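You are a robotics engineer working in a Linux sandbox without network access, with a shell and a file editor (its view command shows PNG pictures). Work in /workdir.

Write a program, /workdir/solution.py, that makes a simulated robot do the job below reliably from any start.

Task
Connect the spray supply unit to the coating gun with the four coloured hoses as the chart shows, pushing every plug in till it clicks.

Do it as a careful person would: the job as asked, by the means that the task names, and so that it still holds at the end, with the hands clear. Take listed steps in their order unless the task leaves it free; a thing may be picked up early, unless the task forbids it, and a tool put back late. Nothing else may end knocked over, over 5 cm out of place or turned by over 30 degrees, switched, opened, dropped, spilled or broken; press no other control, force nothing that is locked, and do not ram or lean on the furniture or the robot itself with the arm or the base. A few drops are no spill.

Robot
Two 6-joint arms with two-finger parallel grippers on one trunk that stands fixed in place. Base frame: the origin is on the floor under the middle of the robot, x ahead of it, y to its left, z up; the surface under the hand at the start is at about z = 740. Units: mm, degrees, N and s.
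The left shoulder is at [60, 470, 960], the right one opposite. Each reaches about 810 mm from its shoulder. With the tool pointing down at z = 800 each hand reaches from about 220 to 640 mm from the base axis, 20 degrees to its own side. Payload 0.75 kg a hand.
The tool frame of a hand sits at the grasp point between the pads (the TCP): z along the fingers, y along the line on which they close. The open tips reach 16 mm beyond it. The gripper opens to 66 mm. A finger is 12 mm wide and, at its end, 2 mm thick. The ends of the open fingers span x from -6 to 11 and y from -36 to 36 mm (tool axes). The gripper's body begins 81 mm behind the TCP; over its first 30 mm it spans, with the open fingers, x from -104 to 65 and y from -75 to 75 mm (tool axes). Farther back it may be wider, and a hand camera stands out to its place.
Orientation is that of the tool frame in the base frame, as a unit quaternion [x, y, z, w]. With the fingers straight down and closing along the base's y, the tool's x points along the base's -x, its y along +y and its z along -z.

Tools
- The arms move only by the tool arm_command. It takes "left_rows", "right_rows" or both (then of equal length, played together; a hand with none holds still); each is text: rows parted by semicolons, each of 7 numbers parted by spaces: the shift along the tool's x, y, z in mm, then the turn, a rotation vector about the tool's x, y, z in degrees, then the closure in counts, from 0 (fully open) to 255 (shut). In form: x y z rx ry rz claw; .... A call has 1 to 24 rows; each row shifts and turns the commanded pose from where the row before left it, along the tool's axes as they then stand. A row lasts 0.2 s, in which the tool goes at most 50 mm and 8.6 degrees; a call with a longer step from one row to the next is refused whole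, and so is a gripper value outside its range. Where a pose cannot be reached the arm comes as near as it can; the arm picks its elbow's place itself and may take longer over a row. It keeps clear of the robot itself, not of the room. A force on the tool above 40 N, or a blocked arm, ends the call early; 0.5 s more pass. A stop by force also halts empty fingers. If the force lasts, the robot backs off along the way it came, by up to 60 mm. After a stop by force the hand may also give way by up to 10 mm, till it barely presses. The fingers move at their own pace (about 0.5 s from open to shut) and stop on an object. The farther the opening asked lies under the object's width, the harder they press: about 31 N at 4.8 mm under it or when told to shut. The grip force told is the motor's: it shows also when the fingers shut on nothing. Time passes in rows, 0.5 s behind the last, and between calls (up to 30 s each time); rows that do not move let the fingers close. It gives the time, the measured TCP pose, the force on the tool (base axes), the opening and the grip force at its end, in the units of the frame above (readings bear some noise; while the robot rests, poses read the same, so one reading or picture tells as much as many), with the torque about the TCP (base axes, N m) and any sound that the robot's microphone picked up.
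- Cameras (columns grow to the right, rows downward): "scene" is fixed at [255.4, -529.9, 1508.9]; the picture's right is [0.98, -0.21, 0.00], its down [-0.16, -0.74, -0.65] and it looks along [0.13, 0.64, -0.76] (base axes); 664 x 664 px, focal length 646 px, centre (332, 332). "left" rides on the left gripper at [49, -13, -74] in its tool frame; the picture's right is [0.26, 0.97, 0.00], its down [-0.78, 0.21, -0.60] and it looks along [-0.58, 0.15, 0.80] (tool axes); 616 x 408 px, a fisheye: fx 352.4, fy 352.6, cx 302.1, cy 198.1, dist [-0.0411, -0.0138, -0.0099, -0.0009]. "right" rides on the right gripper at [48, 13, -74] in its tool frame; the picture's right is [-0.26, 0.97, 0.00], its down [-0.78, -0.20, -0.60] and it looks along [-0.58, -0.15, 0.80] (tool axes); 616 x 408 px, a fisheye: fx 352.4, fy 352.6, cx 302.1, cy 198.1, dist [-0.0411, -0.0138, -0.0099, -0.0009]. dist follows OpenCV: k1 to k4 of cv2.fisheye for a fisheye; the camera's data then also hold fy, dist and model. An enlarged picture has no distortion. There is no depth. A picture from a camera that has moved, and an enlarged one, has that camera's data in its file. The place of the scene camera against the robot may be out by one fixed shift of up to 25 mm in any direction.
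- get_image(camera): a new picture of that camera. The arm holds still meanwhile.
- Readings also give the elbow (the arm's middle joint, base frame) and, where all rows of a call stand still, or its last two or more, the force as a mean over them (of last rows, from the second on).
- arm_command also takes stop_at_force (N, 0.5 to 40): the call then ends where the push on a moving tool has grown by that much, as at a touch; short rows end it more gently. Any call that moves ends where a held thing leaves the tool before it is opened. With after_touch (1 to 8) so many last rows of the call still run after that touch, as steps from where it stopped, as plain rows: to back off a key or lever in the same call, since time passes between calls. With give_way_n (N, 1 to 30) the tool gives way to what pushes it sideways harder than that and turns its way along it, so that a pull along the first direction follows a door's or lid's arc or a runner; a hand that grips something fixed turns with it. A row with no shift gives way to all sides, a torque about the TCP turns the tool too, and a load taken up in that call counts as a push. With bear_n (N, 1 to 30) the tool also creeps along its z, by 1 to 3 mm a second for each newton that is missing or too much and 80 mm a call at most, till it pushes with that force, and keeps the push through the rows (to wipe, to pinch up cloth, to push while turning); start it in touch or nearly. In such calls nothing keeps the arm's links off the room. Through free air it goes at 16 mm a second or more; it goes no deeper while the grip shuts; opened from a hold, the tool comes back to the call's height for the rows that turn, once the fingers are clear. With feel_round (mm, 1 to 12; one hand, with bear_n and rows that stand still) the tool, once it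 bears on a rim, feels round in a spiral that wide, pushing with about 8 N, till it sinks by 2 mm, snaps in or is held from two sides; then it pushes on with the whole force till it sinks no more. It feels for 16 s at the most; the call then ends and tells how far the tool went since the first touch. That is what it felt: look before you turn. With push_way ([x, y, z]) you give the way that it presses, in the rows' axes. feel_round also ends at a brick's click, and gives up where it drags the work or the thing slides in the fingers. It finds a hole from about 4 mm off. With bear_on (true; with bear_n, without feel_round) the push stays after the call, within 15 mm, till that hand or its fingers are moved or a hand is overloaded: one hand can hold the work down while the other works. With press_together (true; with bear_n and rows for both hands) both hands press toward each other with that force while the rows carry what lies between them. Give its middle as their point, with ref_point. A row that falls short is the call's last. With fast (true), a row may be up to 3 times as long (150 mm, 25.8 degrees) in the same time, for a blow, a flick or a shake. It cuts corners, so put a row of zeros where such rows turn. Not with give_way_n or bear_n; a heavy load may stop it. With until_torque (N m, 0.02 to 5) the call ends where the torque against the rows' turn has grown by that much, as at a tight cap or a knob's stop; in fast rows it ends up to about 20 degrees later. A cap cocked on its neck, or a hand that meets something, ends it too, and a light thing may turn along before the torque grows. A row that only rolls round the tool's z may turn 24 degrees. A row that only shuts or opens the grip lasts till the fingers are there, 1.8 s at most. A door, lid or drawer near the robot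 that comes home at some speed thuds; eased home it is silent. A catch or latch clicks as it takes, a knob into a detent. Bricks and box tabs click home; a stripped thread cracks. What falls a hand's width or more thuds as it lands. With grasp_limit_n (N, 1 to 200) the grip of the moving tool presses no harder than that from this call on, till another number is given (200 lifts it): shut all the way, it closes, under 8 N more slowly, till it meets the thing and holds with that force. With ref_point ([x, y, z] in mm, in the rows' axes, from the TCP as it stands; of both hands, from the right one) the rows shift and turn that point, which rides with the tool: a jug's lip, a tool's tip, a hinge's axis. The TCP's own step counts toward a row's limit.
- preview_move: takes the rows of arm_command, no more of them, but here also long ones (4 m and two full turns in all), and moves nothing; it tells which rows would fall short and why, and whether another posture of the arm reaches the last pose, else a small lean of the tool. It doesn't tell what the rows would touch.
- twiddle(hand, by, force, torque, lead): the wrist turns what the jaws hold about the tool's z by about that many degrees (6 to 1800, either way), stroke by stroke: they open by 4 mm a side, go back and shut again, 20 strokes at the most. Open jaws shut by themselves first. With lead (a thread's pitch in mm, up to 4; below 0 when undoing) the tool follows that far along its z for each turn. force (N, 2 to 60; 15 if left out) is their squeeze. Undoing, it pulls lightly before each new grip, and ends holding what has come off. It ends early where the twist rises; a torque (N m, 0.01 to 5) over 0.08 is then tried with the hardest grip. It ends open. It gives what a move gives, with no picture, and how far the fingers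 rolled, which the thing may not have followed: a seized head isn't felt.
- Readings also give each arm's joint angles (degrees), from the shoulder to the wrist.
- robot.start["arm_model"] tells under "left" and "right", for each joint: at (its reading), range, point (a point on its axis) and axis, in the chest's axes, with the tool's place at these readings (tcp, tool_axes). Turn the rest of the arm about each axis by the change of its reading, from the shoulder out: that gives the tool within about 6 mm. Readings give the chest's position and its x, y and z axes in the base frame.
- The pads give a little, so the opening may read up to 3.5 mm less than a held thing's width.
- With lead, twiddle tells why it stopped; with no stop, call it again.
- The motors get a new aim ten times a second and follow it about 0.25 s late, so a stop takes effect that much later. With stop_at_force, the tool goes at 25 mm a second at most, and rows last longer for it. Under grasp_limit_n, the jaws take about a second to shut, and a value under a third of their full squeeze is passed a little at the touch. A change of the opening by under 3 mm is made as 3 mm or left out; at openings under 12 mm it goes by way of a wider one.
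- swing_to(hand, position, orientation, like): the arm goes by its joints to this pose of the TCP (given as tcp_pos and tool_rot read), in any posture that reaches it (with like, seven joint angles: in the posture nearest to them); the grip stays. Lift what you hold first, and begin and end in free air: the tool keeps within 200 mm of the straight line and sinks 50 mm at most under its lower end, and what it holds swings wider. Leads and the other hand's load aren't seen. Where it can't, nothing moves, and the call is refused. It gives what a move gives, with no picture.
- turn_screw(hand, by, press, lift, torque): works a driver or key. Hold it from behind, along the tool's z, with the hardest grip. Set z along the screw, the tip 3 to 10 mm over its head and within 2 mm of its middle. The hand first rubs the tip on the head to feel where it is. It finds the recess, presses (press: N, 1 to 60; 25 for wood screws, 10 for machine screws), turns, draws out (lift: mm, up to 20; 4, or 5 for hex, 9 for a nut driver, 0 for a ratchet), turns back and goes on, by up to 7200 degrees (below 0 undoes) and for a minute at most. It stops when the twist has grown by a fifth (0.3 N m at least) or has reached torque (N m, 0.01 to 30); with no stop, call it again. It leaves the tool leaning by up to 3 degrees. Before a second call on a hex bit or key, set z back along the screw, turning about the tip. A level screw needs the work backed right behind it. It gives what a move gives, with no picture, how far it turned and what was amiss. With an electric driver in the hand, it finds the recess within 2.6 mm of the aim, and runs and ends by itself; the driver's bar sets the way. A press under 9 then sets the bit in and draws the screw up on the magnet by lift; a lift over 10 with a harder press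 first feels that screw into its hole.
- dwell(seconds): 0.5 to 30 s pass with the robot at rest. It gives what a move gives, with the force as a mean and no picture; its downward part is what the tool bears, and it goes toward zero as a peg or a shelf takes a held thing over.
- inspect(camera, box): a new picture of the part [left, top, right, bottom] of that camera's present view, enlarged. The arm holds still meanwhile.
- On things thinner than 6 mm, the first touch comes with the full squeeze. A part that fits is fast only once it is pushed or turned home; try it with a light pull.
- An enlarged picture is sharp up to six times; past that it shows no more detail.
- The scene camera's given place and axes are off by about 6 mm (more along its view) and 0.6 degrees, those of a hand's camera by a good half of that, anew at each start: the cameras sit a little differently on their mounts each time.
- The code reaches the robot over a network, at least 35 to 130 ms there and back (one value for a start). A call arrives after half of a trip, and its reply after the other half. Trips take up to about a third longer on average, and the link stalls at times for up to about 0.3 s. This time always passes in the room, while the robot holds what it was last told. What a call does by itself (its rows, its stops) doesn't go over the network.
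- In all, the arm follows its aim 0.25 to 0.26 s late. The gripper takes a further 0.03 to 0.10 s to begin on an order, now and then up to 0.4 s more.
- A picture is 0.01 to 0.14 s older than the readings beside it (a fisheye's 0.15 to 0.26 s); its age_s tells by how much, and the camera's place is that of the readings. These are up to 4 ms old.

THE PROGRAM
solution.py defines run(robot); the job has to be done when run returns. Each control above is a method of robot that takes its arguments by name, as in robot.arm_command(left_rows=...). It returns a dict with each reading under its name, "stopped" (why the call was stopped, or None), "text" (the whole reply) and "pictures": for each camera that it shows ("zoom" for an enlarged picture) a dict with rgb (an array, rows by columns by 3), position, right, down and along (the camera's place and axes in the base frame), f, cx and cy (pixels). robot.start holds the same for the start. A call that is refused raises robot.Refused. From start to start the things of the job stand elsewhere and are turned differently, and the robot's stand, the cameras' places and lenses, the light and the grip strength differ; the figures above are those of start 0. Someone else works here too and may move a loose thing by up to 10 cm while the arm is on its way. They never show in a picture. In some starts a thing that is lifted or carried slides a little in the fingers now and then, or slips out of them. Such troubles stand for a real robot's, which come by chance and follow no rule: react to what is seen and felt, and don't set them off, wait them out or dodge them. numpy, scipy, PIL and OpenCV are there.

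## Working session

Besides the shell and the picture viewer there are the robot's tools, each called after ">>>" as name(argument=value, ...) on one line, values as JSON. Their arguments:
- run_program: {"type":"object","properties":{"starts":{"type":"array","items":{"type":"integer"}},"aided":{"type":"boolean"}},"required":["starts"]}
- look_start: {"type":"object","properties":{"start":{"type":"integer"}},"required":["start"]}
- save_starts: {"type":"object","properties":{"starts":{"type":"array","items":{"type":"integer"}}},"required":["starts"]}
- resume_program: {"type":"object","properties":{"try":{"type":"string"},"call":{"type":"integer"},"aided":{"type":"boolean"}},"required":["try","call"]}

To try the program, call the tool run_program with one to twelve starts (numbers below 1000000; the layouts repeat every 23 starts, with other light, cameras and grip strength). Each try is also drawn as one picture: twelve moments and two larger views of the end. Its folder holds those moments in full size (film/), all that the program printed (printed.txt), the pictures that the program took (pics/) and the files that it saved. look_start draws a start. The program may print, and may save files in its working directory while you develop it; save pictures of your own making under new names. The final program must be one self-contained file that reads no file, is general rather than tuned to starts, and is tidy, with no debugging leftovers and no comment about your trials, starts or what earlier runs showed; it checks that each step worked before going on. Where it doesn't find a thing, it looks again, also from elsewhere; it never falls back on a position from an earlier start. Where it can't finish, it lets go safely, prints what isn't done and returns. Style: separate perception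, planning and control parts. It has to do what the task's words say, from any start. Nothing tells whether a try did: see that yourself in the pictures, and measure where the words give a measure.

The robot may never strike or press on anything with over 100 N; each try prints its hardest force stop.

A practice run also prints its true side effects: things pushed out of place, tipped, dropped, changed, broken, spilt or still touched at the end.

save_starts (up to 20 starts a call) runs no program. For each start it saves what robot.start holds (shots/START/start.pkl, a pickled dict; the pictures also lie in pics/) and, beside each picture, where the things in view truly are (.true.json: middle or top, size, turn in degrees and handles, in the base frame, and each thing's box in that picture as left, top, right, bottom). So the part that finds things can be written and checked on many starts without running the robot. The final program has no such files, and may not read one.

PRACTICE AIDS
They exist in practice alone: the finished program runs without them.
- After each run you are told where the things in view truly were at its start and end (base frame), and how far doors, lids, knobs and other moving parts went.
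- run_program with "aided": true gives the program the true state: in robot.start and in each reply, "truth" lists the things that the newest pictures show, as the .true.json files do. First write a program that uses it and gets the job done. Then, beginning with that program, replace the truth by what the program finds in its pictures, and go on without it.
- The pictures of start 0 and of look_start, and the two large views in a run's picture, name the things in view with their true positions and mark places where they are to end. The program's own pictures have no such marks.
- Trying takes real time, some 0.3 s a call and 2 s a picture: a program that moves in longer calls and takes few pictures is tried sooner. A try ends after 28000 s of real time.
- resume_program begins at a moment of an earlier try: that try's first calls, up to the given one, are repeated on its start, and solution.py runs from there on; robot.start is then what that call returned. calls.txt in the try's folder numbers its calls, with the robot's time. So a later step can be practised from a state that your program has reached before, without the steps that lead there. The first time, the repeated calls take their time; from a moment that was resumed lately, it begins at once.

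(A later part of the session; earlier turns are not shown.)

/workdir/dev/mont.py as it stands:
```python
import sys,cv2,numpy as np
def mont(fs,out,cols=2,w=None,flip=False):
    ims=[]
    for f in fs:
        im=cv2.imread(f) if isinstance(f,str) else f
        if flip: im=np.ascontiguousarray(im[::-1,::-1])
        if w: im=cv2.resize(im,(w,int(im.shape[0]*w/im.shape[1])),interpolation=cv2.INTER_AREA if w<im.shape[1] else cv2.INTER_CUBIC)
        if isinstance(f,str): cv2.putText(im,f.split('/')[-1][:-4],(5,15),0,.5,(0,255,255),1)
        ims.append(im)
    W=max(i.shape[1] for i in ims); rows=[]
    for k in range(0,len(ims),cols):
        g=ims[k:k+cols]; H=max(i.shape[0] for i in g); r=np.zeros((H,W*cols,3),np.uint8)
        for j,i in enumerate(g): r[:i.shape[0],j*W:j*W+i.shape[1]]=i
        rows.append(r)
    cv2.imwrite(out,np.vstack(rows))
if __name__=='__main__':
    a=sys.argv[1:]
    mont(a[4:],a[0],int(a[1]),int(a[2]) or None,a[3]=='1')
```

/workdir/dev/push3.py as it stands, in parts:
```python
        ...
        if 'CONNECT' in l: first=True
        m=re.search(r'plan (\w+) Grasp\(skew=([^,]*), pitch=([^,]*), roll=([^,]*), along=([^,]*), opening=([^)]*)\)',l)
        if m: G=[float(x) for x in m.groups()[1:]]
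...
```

```bash
cd /workdir/runs/058_start1160 && python ../../dev/mont.py ../../tmp/m.png 3 560 0 $(ls film/* | head -6) && ls v0[3-9]*.jpg v1[0-9]*.jpg | tr '\n' ' '
```

```text
v030.jpg v032.jpg v034.jpg v037.jpg v039.jpg v041.jpg v043.jpg v046.jpg v047.jpg v050.jpg v052.jpg v065.jpg v066.jpg v069.jpg v075.jpg v077.jpg v079.jpg v088.jpg v091.jpg v092.jpg v095.jpg v106.jpg v112.jpg v115.jpg v116.jpg v119.jpg v122.jpg v139.jpg v140.jpg v143.jpg v150.jpg v152.jpg v154.jpg v163.jpg v165.jpg v167.jpg v169.jpg v172.jpg v175.jpg v177.jpg v180.jpg v182.jpg v184.jpg v187.jpg v189.jpg v191.jpg v193.jpg v195.jpg v198.jpg v199.jpg 
```

```bash
cd /workdir/runs/058_start1160 && python ../../dev/mont.py ../../tmp/m.png 3 560 0 film/02_89s.png film/03_140s.png film/04_199s.png v046.jpg v047.jpg v088.jpg v091.jpg v119.jpg v139.jpg v163.jpg v165.jpg v177.jpg
```

```text
(no output)
```

View /workdir/tmp/m.png

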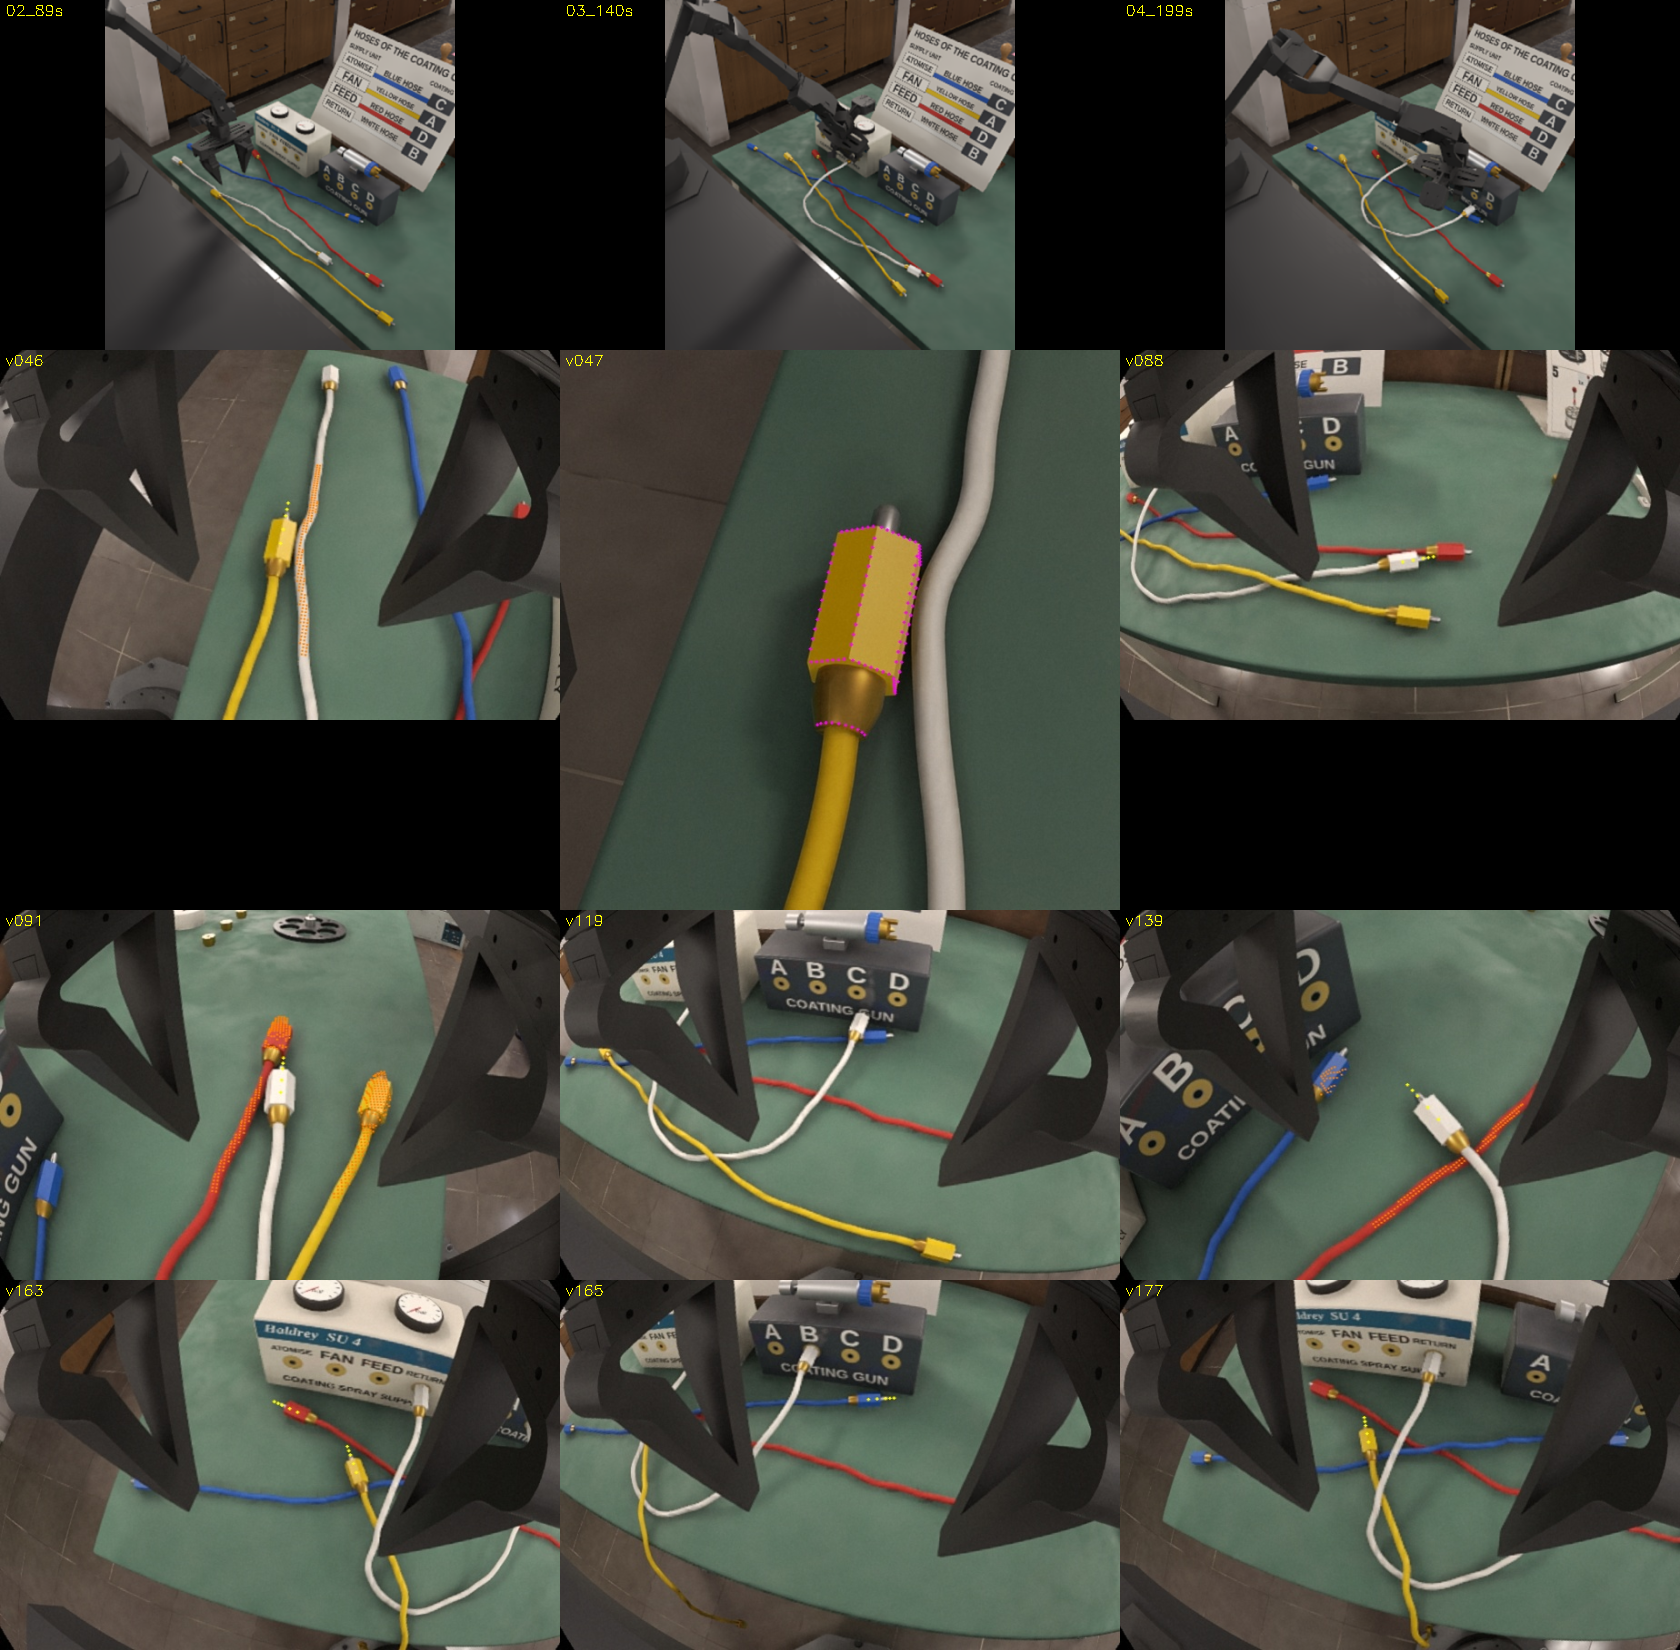

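```bash
cd /workdir && for s in 1192 1215 1238 1261 1150 1159 1182 1171; do echo "== $s"; grep "CONNECT\|PRINT\|plan .*) cost.* [1-9][0-9]*$" runs/058_start$s/log.txt | sed 's/ hose to socket . of the//; s/Grasp(skew=//; s/pitch=//; s/roll=//; s/along=//; s/opening=//; s/^ *[0-9.]* //' | cut -c1-110 | awk '/CONNECT/{printf "\n%s", $0; next}{sub(/^#[0-9]+ +/,""); printf " | %s", $0}END{print ""}'; done
```

```text
== 1192

#45 CONNECT yellow gun unit 1 PRESHIFT | plan right 0, 0, 0, 0, 26) cost 0.3 False 470
#65 CONNECT yellow supply unit 1  | plan left 0, 22, 10, -3, 28) cost 2.8 True 618
#98 CONNECT yellow gun unit 2  | plan right 0, 22, 0, -3, 28) cost 0.8 True 96
#130 CONNECT white gun unit 1  | plan right 0, 22, 0, -3, 28) cost 0.2 True 6
#160 CONNECT blue gun unit 1  | plan right 0, 22, 0, -3, 28) cost 0.7 True 46
#191 CONNECT red gun unit 1 
#219 CONNECT red supply unit 1  | plan left -10, 15, 18, -7, 28) cost 12.3 True 320
#224 CONNECT blue supply unit 1 PRESHIFT | plan left 0, 0, 0, 0, 26) cost 0.0 False 218
#243 CONNECT red supply unit 2  | plan left 10, 22, 0, -7, 28) cost 1.8 True 355 | PRINT red supply unit: the plug lies badly in the fingers
#275 CONNECT white supply unit 1  | PRINT white supply unit: the plug is not where it was expected
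#281 CONNECT white supply unit 2  | plan left 0, 22, 0, -3, 28) cost 0.1 True 23
#307 CONNECT red supply unit 3  | plan left 0, 15, -18, -7, 28) cost 9.9 True 264
#335 CONNECT blue supply unit 2 
== 1215

#47 CONNECT yellow gun unit 1 PRESHIFT | plan right 0, 0, 0, 0, 26) cost 0.4 False 383
#67 CONNECT yellow supply unit 1  | plan left 0, 22, 10, -3, 28) cost 2.9 True 520
#100 CONNECT yellow gun unit 2  | plan right 0, 22, 0, -3, 28) cost 0.8 True 99
#134 CONNECT white gun unit 1  | plan right 0, 30, 0, -3, 28) cost 0.3 True 4
#162 CONNECT blue gun unit 1  | plan right 0, 22, 0, -3, 28) cost 0.6 True 85
#190 CONNECT red gun unit 1 
#217 CONNECT red supply unit 1  | plan left 20, 22, 0, -7, 28) cost 10.7 True 349
#222 CONNECT blue supply unit 1 PRESHIFT | plan left 0, 0, 0, 0, 26) cost 0.0 False 221
#242 CONNECT red supply unit 2  | plan left 0, 0, 15, 7, 26) cost 10.6 False 407
#247 CONNECT white supply unit 1 PRESHIFT | plan left 0, 0, 0, 0, 26) cost 0.0 False 14
#266 CONNECT blue supply unit 2  | plan left 0, 22, 0, -3, 28) cost 0.3 True 233
#294 CONNECT white supply unit 2 
#319 CONNECT red supply unit 3  | plan left 0, 15, 0, -3, 28) cost 0.1 True 174
== 1238

#45 CONNECT yellow gun unit 1 PRESHIFT | plan right 0, 0, 0, 0, 26) cost 0.3 False 269
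#66 CONNECT yellow supply unit 1 
#98 CONNECT yellow gun unit 2  | plan right 0, 22, 0, -3, 28) cost 0.8 True 106
#132 CONNECT white gun unit 1  | plan right 0, 22, 0, -3, 28) cost 0.2 True 20
#161 CONNECT blue gun unit 1  | plan right 0, 22, 0, -3, 28) cost 0.7 True 88
#188 CONNECT red gun unit 1 
#215 CONNECT red supply unit 1  | plan left 0, 22, 10, -7, 28) cost 11.4 True 378
#220 CONNECT blue supply unit 1 PRESHIFT | plan left 0, 0, 0, 0, 26) cost 0.0 False 221
#240 CONNECT red supply unit 2  | plan left -10, 15, 18, -7, 28) cost 10.9 True 425
#245 CONNECT blue supply unit 2 PRESHIFT | plan left 0, 0, 0, 0, 26) cost 0.0 False 182
#264 CONNECT blue supply unit 3  | plan left 0, 22, 0, -3, 28) cost 0.2 True 73
#292 CONNECT white supply unit 1 
#318 CONNECT red supply unit 3  | plan left 0, 22, 0, -3, 28) cost 0.1 True 242
== 1261

#45 CONNECT yellow gun unit 1 PRESHIFT | plan right 0, 0, 0, 0, 26) cost 0.5 False 365
#66 CONNECT yellow supply unit 1 
#98 CONNECT yellow gun unit 2  | plan right 0, 22, 0, -3, 28) cost 0.8 True 92
#134 CONNECT white gun unit 1  | plan right 0, 22, 0, -3, 28) cost 0.2 True 8
#163 CONNECT blue gun unit 1  | plan right 0, 22, 0, -3, 28) cost 0.7 True 32
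#194 CONNECT red gun unit 1 
#223 CONNECT red supply unit 1  | plan left -10, 15, 18, -7, 28) cost 13.2 True 323
#228 CONNECT blue supply unit 1 PRESHIFT | plan left 0, 0, 0, 0, 26) cost 0.0 False 226
#248 CONNECT red supply unit 2  | plan left 0, 0, 15, 7, 26) cost 3.0 False 371
#269 CONNECT blue supply unit 2  | plan left 0, 22, -10, -3, 22) cost 8.9 True 191
#295 CONNECT red supply unit 3  | plan left -20, 15, 10, -3, 28) cost 4.9 True 286
#324 CONNECT white supply unit 1 
== 1150

#43 CONNECT yellow supply unit 1 PRESHIFT | plan left 0, 0, 0, 0, 26) cost 0.0 False 10
#62 CONNECT yellow gun unit 1  | plan left 0, 22, 0, -3, 28) cost 0.1 True 386
#90 CONNECT yellow supply unit 2  | plan left 0, 22, 0, -3, 28) cost 0.0 True 11
#118 CONNECT white gun unit 1  | plan right 0, 0, 20, -31, 15) cost 16.1 False 183
#123 CONNECT blue gun unit 1 PRESHIFT | plan right 0, 0, 0, 0, 26) cost 0.0 False 29
#142 CONNECT white gun unit 2  | plan right 0, 15, 10, -7, 28) cost 5.8 True 110
#171 CONNECT white supply unit 1 
#203 CONNECT blue gun unit 2  | plan right 0, 22, 0, -3, 28) cost 0.4 True 2
#231 CONNECT red gun unit 1 
#258 CONNECT red supply unit 1  | plan left -10, 30, 0, -3, 28) cost 1.7 True 221
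#284 CONNECT blue supply unit 1 
#305 CONNECT blue supply unit 2 
== 1159

#43 CONNECT yellow supply unit 1 PRESHIFT | plan left 0, 0, 15, 0, 26) cost 1.3 False 121
#65 CONNECT yellow gun unit 1  | plan right 0, 22, 0, -3, 28) cost 0.6 True 206
#99 CONNECT yellow supply unit 2  | plan left 0, 22, 0, -3, 28) cost 0.1 True 42
#129 CONNECT white gun unit 1 
#157 CONNECT white supply unit 1 
#187 CONNECT red supply unit 1  | plan left 0, 15, -18, -7, 28) cost 9.9 True 129 | PRINT red supply unit: the plug lies badly in the fingers
#237 CONNECT red supply unit 2  | plan left 0, 15, 0, -3, 28) cost 0.2 True 213
#266 CONNECT blue supply unit 1 
#293 CONNECT blue gun unit 1  | PRINT blue gun unit: the plug lies badly in the fingers
#319 CONNECT blue gun unit 2 
#345 CONNECT red gun unit 1 
== 1182

#49 CONNECT yellow supply unit 1 PRESHIFT | plan left 0, 0, 15, 0, 26) cost 1.3 False 93
#70 CONNECT yellow gun unit 1  | plan right 0, 22, 0, -3, 28) cost 0.6 True 226
#106 CONNECT yellow supply unit 2  | plan left 0, 22, 0, -3, 28) cost 0.0 True 142
#136 CONNECT white gun unit 1  | plan right 0, 22, 0, -3, 28) cost 0.1 True 18
#165 CONNECT white supply unit 1 
#197 CONNECT red supply unit 1  | plan left 0, 15, -18, -7, 28) cost 10.1 True 132
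#202 CONNECT blue supply unit 1 PRESHIFT | plan left 0, 0, 0, 0, 26) cost 0.0 False 35
#221 CONNECT blue supply unit 2  | plan left 0, 22, 0, -3, 28) cost 0.0 True 20
#247 CONNECT blue gun unit 1  | plan right 20, 38, 10, -7, 28) cost 10.8 True 45 | PRINT blue gun unit: the plug lies badly in the fingers
#270 CONNECT blue gun unit 2  | plan right 0, 22, 0, -3, 28) cost 0.0 True 200
#301 CONNECT red supply unit 2 
#329 CONNECT red gun unit 1 
== 1171

#43 CONNECT yellow supply unit 1  | plan left 0, 22, 0, -3, 28) cost 0.0 True 9
#70 CONNECT yellow gun unit 1  | plan right 0, 30, 0, -3, 28) cost 1.8 True 70
#112 CONNECT blue gun unit 1  | plan right 0, 22, 0, -3, 28) cost 1.1 True 45
#139 CONNECT white gun unit 1  | plan right 0, -15, 0, 7, 22) cost 4.4 False 162
#162 CONNECT white gun unit 2  | plan right 0, 22, 0, -3, 28) cost 0.7 True 147
#191 CONNECT white supply unit 1  | PRINT white supply unit: the plug has moved too far in the fingers
#247 CONNECT white supply unit 2  | plan left 0, 22, 0, -3, 28) cost 0.0 True 167
#276 CONNECT red gun unit 1 
#303 CONNECT red supply unit 1  | plan left 0, 30, 0, -3, 28) cost 0.5 True 212
#330 CONNECT blue supply unit 1 
#352 CONNECT blue supply unit 2 
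```

```bash
cd /workdir/runs/058_start1238 && sed -n '/CONNECT red hose to socket 3 of the supply unit 1/,$p' log.txt | grep "CONNECT\|spot\|found\|plan\|SLIDE" | cut -c1-170 | head -50; ls v2[0-9]*.jpg v3[0-2]*.jpg | tr '\n' ' '
```

```text
359.1 #215 CONNECT red hose to socket 3 of the supply unit 1 
359.1 #216   plan left Grasp(skew=0, pitch=22, roll=0, along=-3, opening=28) cost 0.0 True 0
363.8 #218   found v218 red [360.3 275.2 748.5] head 74 match 0.95 
363.8 #220   plan left Grasp(skew=0, pitch=22, roll=10, along=-7, opening=28) cost 11.4 True 378
363.8 #220 CONNECT blue hose to socket 1 of the supply unit 1 PRESHIFT
363.8 #221   plan left Grasp(skew=0, pitch=0, roll=0, along=0, opening=26) cost 0.0 False 0
368.8 #223   found v223 blue [365.9 379.1 748.5] head 79 match 0.95 
368.8 #225   plan left Grasp(skew=0, pitch=0, roll=0, along=0, opening=26) cost 0.0 False 221
374.9 #227   spot (array([330.6, 336.2, 748.5]), np.float64(78.83391811022028))
394.5 #240 CONNECT red hose to socket 3 of the supply unit 2 
394.5 #241   plan left Grasp(skew=0, pitch=22, roll=0, along=-3, opening=28) cost 0.0 True 0
397.6 #243   found v243 red [342.  238.7 748.5] head 70 match 0.69 
397.6 #245   plan left Grasp(skew=-10, pitch=15, roll=18, along=-7, opening=28) cost 10.9 True 425
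397.6 #245 CONNECT blue hose to socket 1 of the supply unit 2 PRESHIFT
397.6 #246   plan left Grasp(skew=0, pitch=0, roll=0, along=0, opening=26) cost 0.0 False 0
402.7 #248   found v248 blue [333.9 341.3 748.5] head 89 match 0.95 
402.7 #250   plan left Grasp(skew=0, pitch=0, roll=0, along=0, opening=26) cost 0.0 False 182
409.0 #252   spot (array([300.6, 338.1, 748.5]), np.float64(88.31446575146896))
427.1 #264 CONNECT blue hose to socket 1 of the supply unit 3 
427.1 #265   plan left Grasp(skew=0, pitch=22, roll=0, along=-3, opening=28) cost 0.0 True 0
429.6 #267   found v267 blue [303.4 342.8 748.5] head 100 match 0.95 
429.6 #269   plan left Grasp(skew=0, pitch=22, roll=0, along=-3, opening=28) cost 0.2 True 73
429.6 #269   spot (array([345.6, 360.2, 748.5]), np.float64(89.99999999999999))
461.6 #290   found v290 white [370.9 369.  748.5] head 55 match 0.94 
464.6 #292   found v292 red [308.5 250.9 748.5] head 77 match 0.95 
464.6 #292 CONNECT white hose to socket 4 of the supply unit 1 
464.6 #293   plan left Grasp(skew=0, pitch=22, roll=0, along=-3, opening=28) cost 0.0 True 0
469.8 #295   found v295 white [371.1 370.8 748.5] head 55 match 0.94 
469.8 #297   plan left Grasp(skew=0, pitch=22, roll=0, along=-3, opening=28) cost 0.1 True 0
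469.8 #297   spot (array([375.6, 308.3, 748.5]), np.float64(55.0))
500.7 #318   found v318 red [303.2 259.1 748.5] head 86 match 0.95 
500.7 #318 CONNECT red hose to socket 3 of the supply unit 3 
500.7 #319   plan left Grasp(skew=0, pitch=22, roll=0, along=-3, opening=28) cost 0.0 True 0
506.5 #321   found v321 red [303.1 259.8 748.5] head 84 match 0.95 
506.5 #323   plan left Grasp(skew=0, pitch=22, roll=0, along=-3, opening=28) cost 0.1 True 242
506.5 #323   spot (array([345.6, 297.2, 748.5]), np.float64(83.13505241677166))
v201.jpg v203.jpg v205.jpg v215.jpg v218.jpg v219.jpg v223.jpg v224.jpg v227.jpg v229.jpg v243.jpg v244.jpg v248.jpg v249.jpg v252.jpg v254.jpg v267.jpg v268.jpg v271.jpg v277.jpg v279.jpg v281.jpg v290.jpg v292.jpg v295.jpg v296.jpg v299.jpg v305.jpg v307.jpg v309.jpg v318.jpg v321.jpg v322.jpg v325.jpg 
```

```bash
cd /workdir/runs/058_start1238 && python ../../dev/mont.py ../../tmp/m.png 3 560 0 v215.jpg v218.jpg v227.jpg v243.jpg v252.jpg v267.jpg v290.jpg v318.jpg v321.jpg
```

```text
(no output)
```

View /workdir/tmp/m.png

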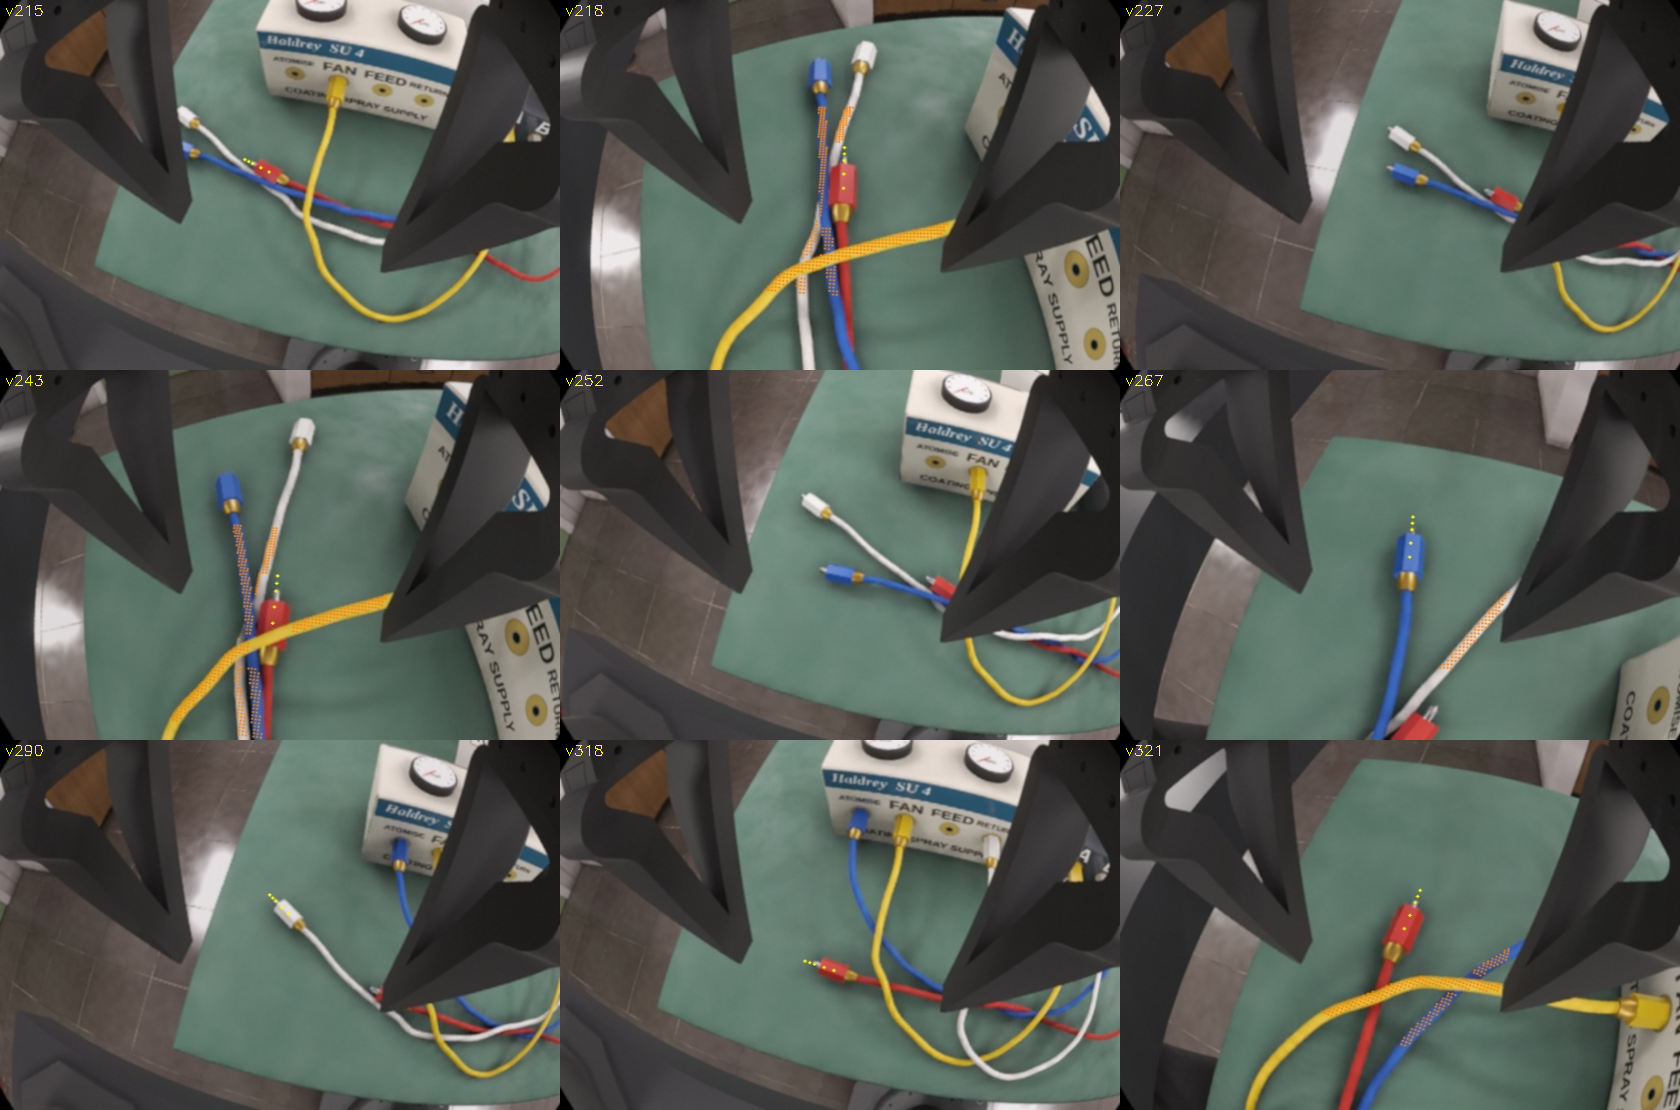

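```bash
cd /workdir/runs/058_start1160 && sed -n '/CONNECT yellow hose to socket 2 of the supply unit 2/,$p' log.txt | grep "found.*yellow\|fit_plug.*yellow" | cut -c1-170 | head -60; cat ../../parts/10_vision.py | sed -n '/^def find_plugs/,/^def stand_out/p'
```

```text
334.9 #198   found v198 yellow [417.4 331.2 748.5] head 26 match 0.95 
334.9 #199   fit_plug v199 yellow [415.1 328.8 754.4] head 27.9 tilt -7.5 moved [-2.3 -2.4  5.9] inhand [-59.2  13.   66.4] pitch -2.8 sup 0.82 match 0.94 
339.8 #202   fit_plug v202 yellow [414.8 328.4 753.9] head 27.8 tilt -7.9 moved [-0.3 -0.4 -0.5] inhand [ 0.8 -0.1 45.7] pitch 22.9 sup 0.93 match 0.95 
348.3 #209   fit_plug v209 yellow [436.8 346.6 805.1] head 28.6 tilt -5.4 moved [-0.3 -0.1 -0.5] inhand [ 1.5  0.1 10. ] pitch 19.7 sup 0.85 match 0.67 
350.9 #211   fit_plug v211 yellow [454.7 362.4 791.1] head 0.0 tilt 2.2 moved [-0. -0.  0.] inhand [ 1.5  0.1 10. ] pitch 20.0 sup 0.86 match 0.69 
352.6 #213   fit_plug v213 yellow [465.8 370.1 791.9] head 0.4 tilt 2.1 moved [ 0.  0. -0.] inhand [ 1.5  0.1 10. ] pitch 19.9 sup 0.87 match 0.67 
387.0 #231   found v231 yellow [466.3 385.4 748.5] head 27 match 0.69 
391.1 #234   found v234 yellow [473.9 384.  748.5] head 17 match 0.70 
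391.1 #235   fit_plug v235 yellow [470.8 385.  748.3] head 19.9 tilt 3.9 moved [-3.1  1.  -0.2] inhand [-64.9  14.7  79.1] pitch -13.5 sup 0.14 match 0.55 
391.1 #235   fit_plug v235 yellow [470.8 385.  748.3] head 19.9 tilt 3.9 moved [-3.1  1.  -0.2] inhand [-64.9  14.7  79.1] pitch -13.5 sup 0.14 match 0.55 
391.1 #235   fit_plug v235 yellow [471.8 384.9 753.3] head 18.7 tilt -31.7 moved [-0.   3.  -0.7] inhand [-64.9  14.1  74. ] pitch 22.1 sup 0.34 match 0.33 
391.1 #235   fit_plug v235 yellow [467.8 383.2 757. ] head 13.9 tilt -10.4 moved [-2.9  2.4 -0. ] inhand [-60.   14.6  71.1] pitch 1.0 sup 0.27 match 0.21 
391.1 #235   fit_plug v235 yellow [468.6 377.5 766.7] head 18.5 tilt -12.4 moved [ 1.6  0.4 -0.3] inhand [-56.2   9.2  61.9] pitch 2.8 sup 0.14 match 0.42 
438.7 #261   found v261 yellow [462.  378.3 748.5] head -165 match 0.76 
438.7 #262   fit_plug v262 yellow [462.7 377.6 748.1] head -165.5 tilt 4.2 moved [ 0.7 -0.6 -0.4] inhand [-49.8  13.7  77.6] pitch 5.9 sup 0.28 match 0.51 
438.7 #262   fit_plug v262 yellow [462.7 377.6 748.1] head -165.5 tilt 4.2 moved [ 0.7 -0.6 -0.4] inhand [-49.8  13.7  77.6] pitch 5.9 sup 0.28 match 0.51 
438.7 #262   fit_plug v262 yellow [460.1 375.5 752.7] head -168.6 tilt -25.1 moved [-0.4 -0.8 -1.3] inhand [-45.7  13.2  73.7] pitch 35.0 sup 0.30 match 0.48 
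438.7 #262   fit_plug v262 yellow [460.4 374.  756.7] head -168.2 tilt -9.7 moved [ 0.7 -1.3 -0.3] inhand [-44.5  11.7  69.9] pitch 19.6 sup 0.23 match 0.43 
438.7 #262   fit_plug v262 yellow [457.6 373.2 768.2] head -169.8 tilt -15.6 moved [0.7 1.3 1.2] inhand [-39.6  12.4  59.1] pitch 25.4 sup 0.14 match 0.63 
577.0 #349   fit_plug v349 yellow [461.  378.6 748.4] head -162.1 tilt -0.7 moved [-1.   0.3 -0.1] inhand [-63.2  16.5  74.4] pitch 3.3 sup 0.04 match -0.02 
577.0 #349   fit_plug v349 yellow [461.  378.6 748.4] head -162.1 tilt -0.7 moved [-1.   0.3 -0.1] inhand [-63.2  16.5  74.4] pitch 3.3 sup 0.04 match -0.02 
577.0 #349   fit_plug v349 yellow [461.5 378.9 754.5] head -163.1 tilt -32.2 moved [ 1.7 -1.3  0.5] inhand [-62.1  17.   68.3] pitch 34.4 sup 0.09 match -0.02 
577.0 #349   fit_plug v349 yellow [458.3 381.2 756.8] head -168.5 tilt -14.7 moved [-0.3  0.1 -0.2] inhand [-58.1  15.5  66.8] pitch 18.2 sup 0.05 match -0.02 
577.0 #349   fit_plug v349 yellow [452.8 384.9 766.6] head -163.0 tilt -13.1 moved [-1.8  0.3 -0.4] inhand [-50.5  12.5  58.1] pitch 15.6 sup 0.08 match -0.02 
613.7 #367   found v367 yellow [487.1 375.9 748.5] head 23 match 0.71 
617.5 #371   fit_plug v371 yellow [490.6 376.3 749.2] head 12.8 tilt 0.4 moved [3.5 0.4 0.7] inhand [-68.8  12.5  71.7] pitch -10.8 sup 0.12 match 0.49 
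617.5 #371   fit_plug v371 yellow [490.6 376.3 749.2] head 12.8 tilt 0.4 moved [3.5 0.4 0.7] inhand [-68.8  12.5  71.7] pitch -10.8 sup 0.12 match 0.49 
617.5 #371   fit_plug v371 yellow [486.7 375.4 752.7] head 13.7 tilt -28.6 moved [ 2.4  0.4 -1.3] inhand [-64.3  11.6  68.9] pitch 18.1 sup 0.09 match 0.66 
617.5 #371   fit_plug v371 yellow [486.  375.1 757.2] head 12.8 tilt -9.7 moved [3.2 0.6 0.2] inhand [-62.8  11.3  64.6] pitch -0.8 sup 0.14 match 0.45 
617.5 #371   fit_plug v371 yellow [477.1 373.  766.9] head 14.7 tilt -14.4 moved [-0.8 -0.  -0.1] inhand [-52.2   9.3  56.8] pitch 4.0 sup 0.12 match 0.43 
624.7 #374   fit_plug v374 yellow [486.1 376.4 747.3] head 23.6 tilt -0.5 moved [-1.   0.6 -1.2] inhand [-0.7  1.7 50.2] pitch 38.1 sup 0.05 match -0.16 
624.7 #374   fit_plug v374 yellow [486.1 376.4 747.3] head 23.6 tilt -0.5 moved [-1.   0.6 -1.2] inhand [-0.7  1.7 50.2] pitch 38.1 sup 0.05 match -0.16 
624.7 #374   fit_plug v374 yellow [478.2 370.8 752.8] head 22.3 tilt -29.2 moved [-0.6 -0.4 -1.2] inhand [ 3.4 -0.4 40. ] pitch 66.8 sup 0.36 match -0.16 
624.7 #374   fit_plug v374 yellow [475.5 368.9 757.9] head 23.2 tilt -13.7 moved [1.2 0.2 0.9] inhand [ 2.9 -1.1 34. ] pitch 51.4 sup 0.12 match -0.16 
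624.7 #374   fit_plug v374 yellow [457.6 358.8 769.4] head 23.5 tilt -10.8 moved [-1.6 -1.4  2.4] inhand [12.  -3.5 12.4] pitch 48.4 sup 0.13 match -0.02 
798.5 #463   found v463 yellow [488.  376.3 748.5] head 22 match 0.68 
803.1 #467   fit_plug v467 yellow [489.9 377.1 749.2] head 12.3 tilt -2.4 moved [1.9 0.8 0.7] inhand [-67.3  17.   70.4] pitch -8.1 sup 0.14 match 0.54 
803.1 #467   fit_plug v467 yellow [489.9 377.1 749.2] head 12.3 tilt -2.4 moved [1.9 0.8 0.7] inhand [-67.3  17.   70.4] pitch -8.1 sup 0.14 match 0.54 
803.1 #467   fit_plug v467 yellow [486.9 376.  753.7] head 14.7 tilt -31.1 moved [ 1.7  0.7 -0.3] inhand [-63.5  15.9  66.5] pitch 20.7 sup 0.11 match 0.68 
803.1 #467   fit_plug v467 yellow [486.3 376.4 757.4] head 15.5 tilt -13.1 moved [2.5 1.6 0.4] inhand [-62.2  16.3  63. ] pitch 2.8 sup 0.12 match 0.45 
803.1 #467   fit_plug v467 yellow [477.7 373.9 766.6] head 15.0 tilt -14.4 moved [-1.   0.8 -0.4] inhand [-52.   13.8  55.6] pitch 4.1 sup 0.12 match 0.44 
812.0 #470   fit_plug v470 yellow [488.4 376.2 747. ] head 22.1 tilt -1.4 moved [ 0.3 -0.1 -1.5] inhand [ 2.2 -0.6 49.9] pitch 39.7 sup 0.05 match -0.15 
812.0 #470   fit_plug v470 yellow [488.4 376.2 747. ] head 22.1 tilt -1.4 moved [ 0.3 -0.1 -1.5] inhand [ 2.2 -0.6 49.9] pitch 39.7 sup 0.05 match -0.15 
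812.0 #470   fit_plug v470 yellow [480.1 372.2 754.6] head 21.3 tilt -30.7 moved [0.2 0.3 0.6] inhand [ 4.7 -1.2 38.3] pitch 69.0 sup 0.20 match -0.16 
812.0 #470   fit_plug v470 yellow [473.8 369.7 755.2] head 20.9 tilt -13.8 moved [-1.6  0.2 -1.8] inhand [ 9.7 -1.2 33.6] pitch 52.1 sup 0.07 match -0.04 
812.0 #470   fit_plug v470 yellow [461.3 359.8 768.1] head 19.3 tilt -11.4 moved [ 0.8 -1.7  1.1] inhand [13.7 -5.6 14. ] pitch 49.7 sup 0.14 match -0.03 
905.8 #519   found v519 yellow [ 506.1 -265.5  748.5] head -15 match 0.56 
916.1 #523   fit_plug v523 yellow [ 508.5 -267.2  748.1] head -20.1 tilt -12.5 moved [ 2.4 -1.7 -0.4] inhand [-67.3 -19.1  74.4] pitch 3.1 sup 0.16 match 0.36 
916.1 #523   fit_plug v523 yellow [ 508.5 -267.2  748.1] head -20.1 tilt -12.5 moved [ 2.4 -1.7 -0.4] inhand [-67.3 -19.1  74.4] pitch 3.1 sup 0.16 match 0.36 
916.1 #523   fit_plug v523 yellow [ 507.3 -267.   755.5] head -16.8 tilt -35.8 moved [ 4.  -2.5  1.5] inhand [-64.8 -18.9  67.3] pitch 26.2 sup 0.30 match 0.70 
916.1 #523   fit_plug v523 yellow [ 503.6 -265.5  756.4] head -20.4 tilt -15.0 moved [ 1.9 -1.5 -0.6] inhand [-61.  -17.4  67. ] pitch 5.6 sup 0.23 match 0.35 
916.1 #523   fit_plug v523 yellow [ 498.  -263.2  766.6] head -19.9 tilt -19.8 moved [ 1.3 -1.  -0.4] inhand [-53.6 -15.2  58. ] pitch 10.4 sup 0.18 match 0.35 
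1111.1 #637   found v637 yellow [487.2 375.  748.5] head 27 match 0.76 
1116.3 #641   fit_plug v641 yellow [491.  378.1 749.5] head 16.7 tilt 0.9 moved [3.8 3.2 1. ] inhand [-67.5  17.   71.9] pitch -10.7 sup 0.16 match 0.54 
1116.3 #641   fit_plug v641 yellow [491.  378.1 749.5] head 16.7 tilt 0.9 moved [3.8 3.2 1. ] inhand [-67.5  17.   71.9] pitch -10.7 sup 0.16 match 0.54 
1116.3 #641   fit_plug v641 yellow [485.9 376.  753.5] head 15.8 tilt -32.1 moved [ 1.5  1.9 -0.5] inhand [-61.8  14.8  68.9] pitch 22.3 sup 0.14 match 0.71 
1116.3 #641   fit_plug v641 yellow [486.7 375.3 757.4] head 12.7 tilt -11.5 moved [3.7 1.7 0.4] inhand [-61.8  14.2  64.8] pitch 1.5 sup 0.15 match 0.46 
1116.3 #641   fit_plug v641 yellow [483.  374.8 767.8] head 17.0 tilt -13.3 moved [5.  2.7 0.8] inhand [-56.3  13.7  55.3] pitch 3.5 sup 0.14 match 0.51 
1125.3 #644   fit_plug v644 yellow [484.4 380.2 750.1] head 31.9 tilt -1.5 moved [-2.8  5.2  1.6] inhand [-1.5  7.9 48.1] pitch 38.2 sup 0.16 match 0.50 
1125.3 #644   fit_plug v644 yellow [484.4 380.2 750.1] head 31.9 tilt -1.5 moved [-2.8  5.2  1.6] inhand [-1.5  7.9 48.1] pitch 38.2 sup 0.16 match 0.50 
def find_plugs(view, colour, boxes, area, aloft):
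    """The plugs of this colour in the area, on the table or also aloft, roughly: (pose, match), the clearest first."""
    found = []
    for height, dip in [FLAT, NOSE_DOWN] + [(height, 0) for height in range(40, 141, 20) if aloft]:
        doubt, shortest = (0, 0) if (height, dip) == FLAT else (0.15, 45)  # rare; only its hose tells it from a nut
        places, spans = plug_places(view, colour, height)
        starts = grid([-4, 0, 4], [-4, 0, 4], [0], np.arange(0, 360, 15), [dip], [0])
        tried = []
        for place in places[view.shows(places, boxes) & area(places) & (spans > shortest)]:
            if len(tried) == 10 or any(np.linalg.norm(place - other) < 12 for other in tried):
                continue
            tried.append(place)
            scores = plug_match(view, colour, Pose(place).varied(starts), boxes) - doubt
            if scores.max() > 0.3:
                prior = Pose(place).varied(starts[scores.argmax()])
                change, match = best_match(view, colour, prior, [4, 3, 0.5, 10, 1, 0.1], boxes, rounds=4)
                found.append((postured(view, prior.varied(change), (height, dip)), match - doubt))
    found.sort(key=lambda plug: -plug[1])
    return [(pose, match) for k, (pose, match) in enumerate(found)
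            if match > 0.55 and all(np.linalg.norm(pose.p - other.p) > 25 for other, _ in found[:k])]


def seated(socket):
    """The pose of a plug that is home in the socket."""
    return Pose(socket - SEAT * X_AXIS)


def find_in_socket(view, colour, socket, boxes):
    """Like find_plugs, for a plug that sticks in the socket, home or not."""
    prior = seated(socket - 3 * X_AXIS)
    change, match = best_match(view, colour, prior, [4, 3, 2, 4, 5, 0.1], boxes)
    return [(prior.varied(change), match)] if match > 0.55 and np.abs(change[:3]).max() < 11 else []


def plug_outline(view, pose):
    """The edges of the hexagon and of the ferrule's end that the view shows."""
    eye = pose.local(view.eye)
    angles = np.radians(np.arange(0, 360, 60))
    corners = HEX_RADIUS * np.c_[0 * angles, np.sin(angles), np.cos(angles)]
    middles = (corners + np.roll(corners, -1, 0)) / 2
    facing = ((eye - middles) * middles).sum(1) > 0
    half = HEX_HALF * X_AXIS
    edges = []
    for k, corner in enumerate(corners):
        if facing[k] or facing[k - 1]:
            edges.append(line(corner - half, corner + half, 12))
        if facing[k]:
            edges += [line(corner + end, corners[(k + 1) % 6] + end, 7) for end in (half, -half)]
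    up = unit_vector(eye * [0, 1, 1])
    edges.append(arc(-(PLUG_HALF - 0.4) * X_AXIS, FERRULE_END, up, np.cross(X_AXIS, up), np.linspace(-70, 70, 10)))
    edges = np.vstack(edges)
    return edges[view.shows(pose.place(edges[:, :3]), margin=0.4)]


def fit_plug(view, colour, prior, spread, boxes=()):
    """The exact pose of a plug near the prior, how well its edges fit and how well its colours do."""
    spread = np.r_[spread, 1e3]
    rough = best_match(view, colour, prior, np.r_[spread[:5], 0.1], boxes)[0]
    fits = []
    for start, roll in itertools.product((rough[:5], np.zeros(5)), (0, 15, 30, 45)):
        pose, support = fit_outline(view, lambda at: plug_outline(view, at), prior, spread, np.r_[start, roll],
                                    [2.5, 2, 1.4, 1, 0.6, 0.4])
        fits.append((pose, support, plug_match(view, colour, pose.varied(np.zeros((1, 6))), boxes)[0]))
    return max(fits, key=lambda fit: fit[1] + 0.5 * fit[2])


def fit_loose_plug(view, colour, prior, spread, boxes, aloft):
    """Like fit_plug, but the plug may lie in quite another posture if its outline is unclear."""
    fits = [fit_plug(view, colour, prior, spread, boxes)]
    if fits[0][1] < (0.7 if aloft else 0.5):
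        others = (fit_plug(view, colour, postured(view, prior, posture), spread, boxes)
                  for posture in ON_TABLE + (ALOFT if aloft else []))
        fits += [(plug, support, match) for plug, support, match in others if support > 0.55 and match > 0.5]
    return max(fits, key=lambda fit: fit[1])


def stand_out(view, colour, socket, boxes):
```

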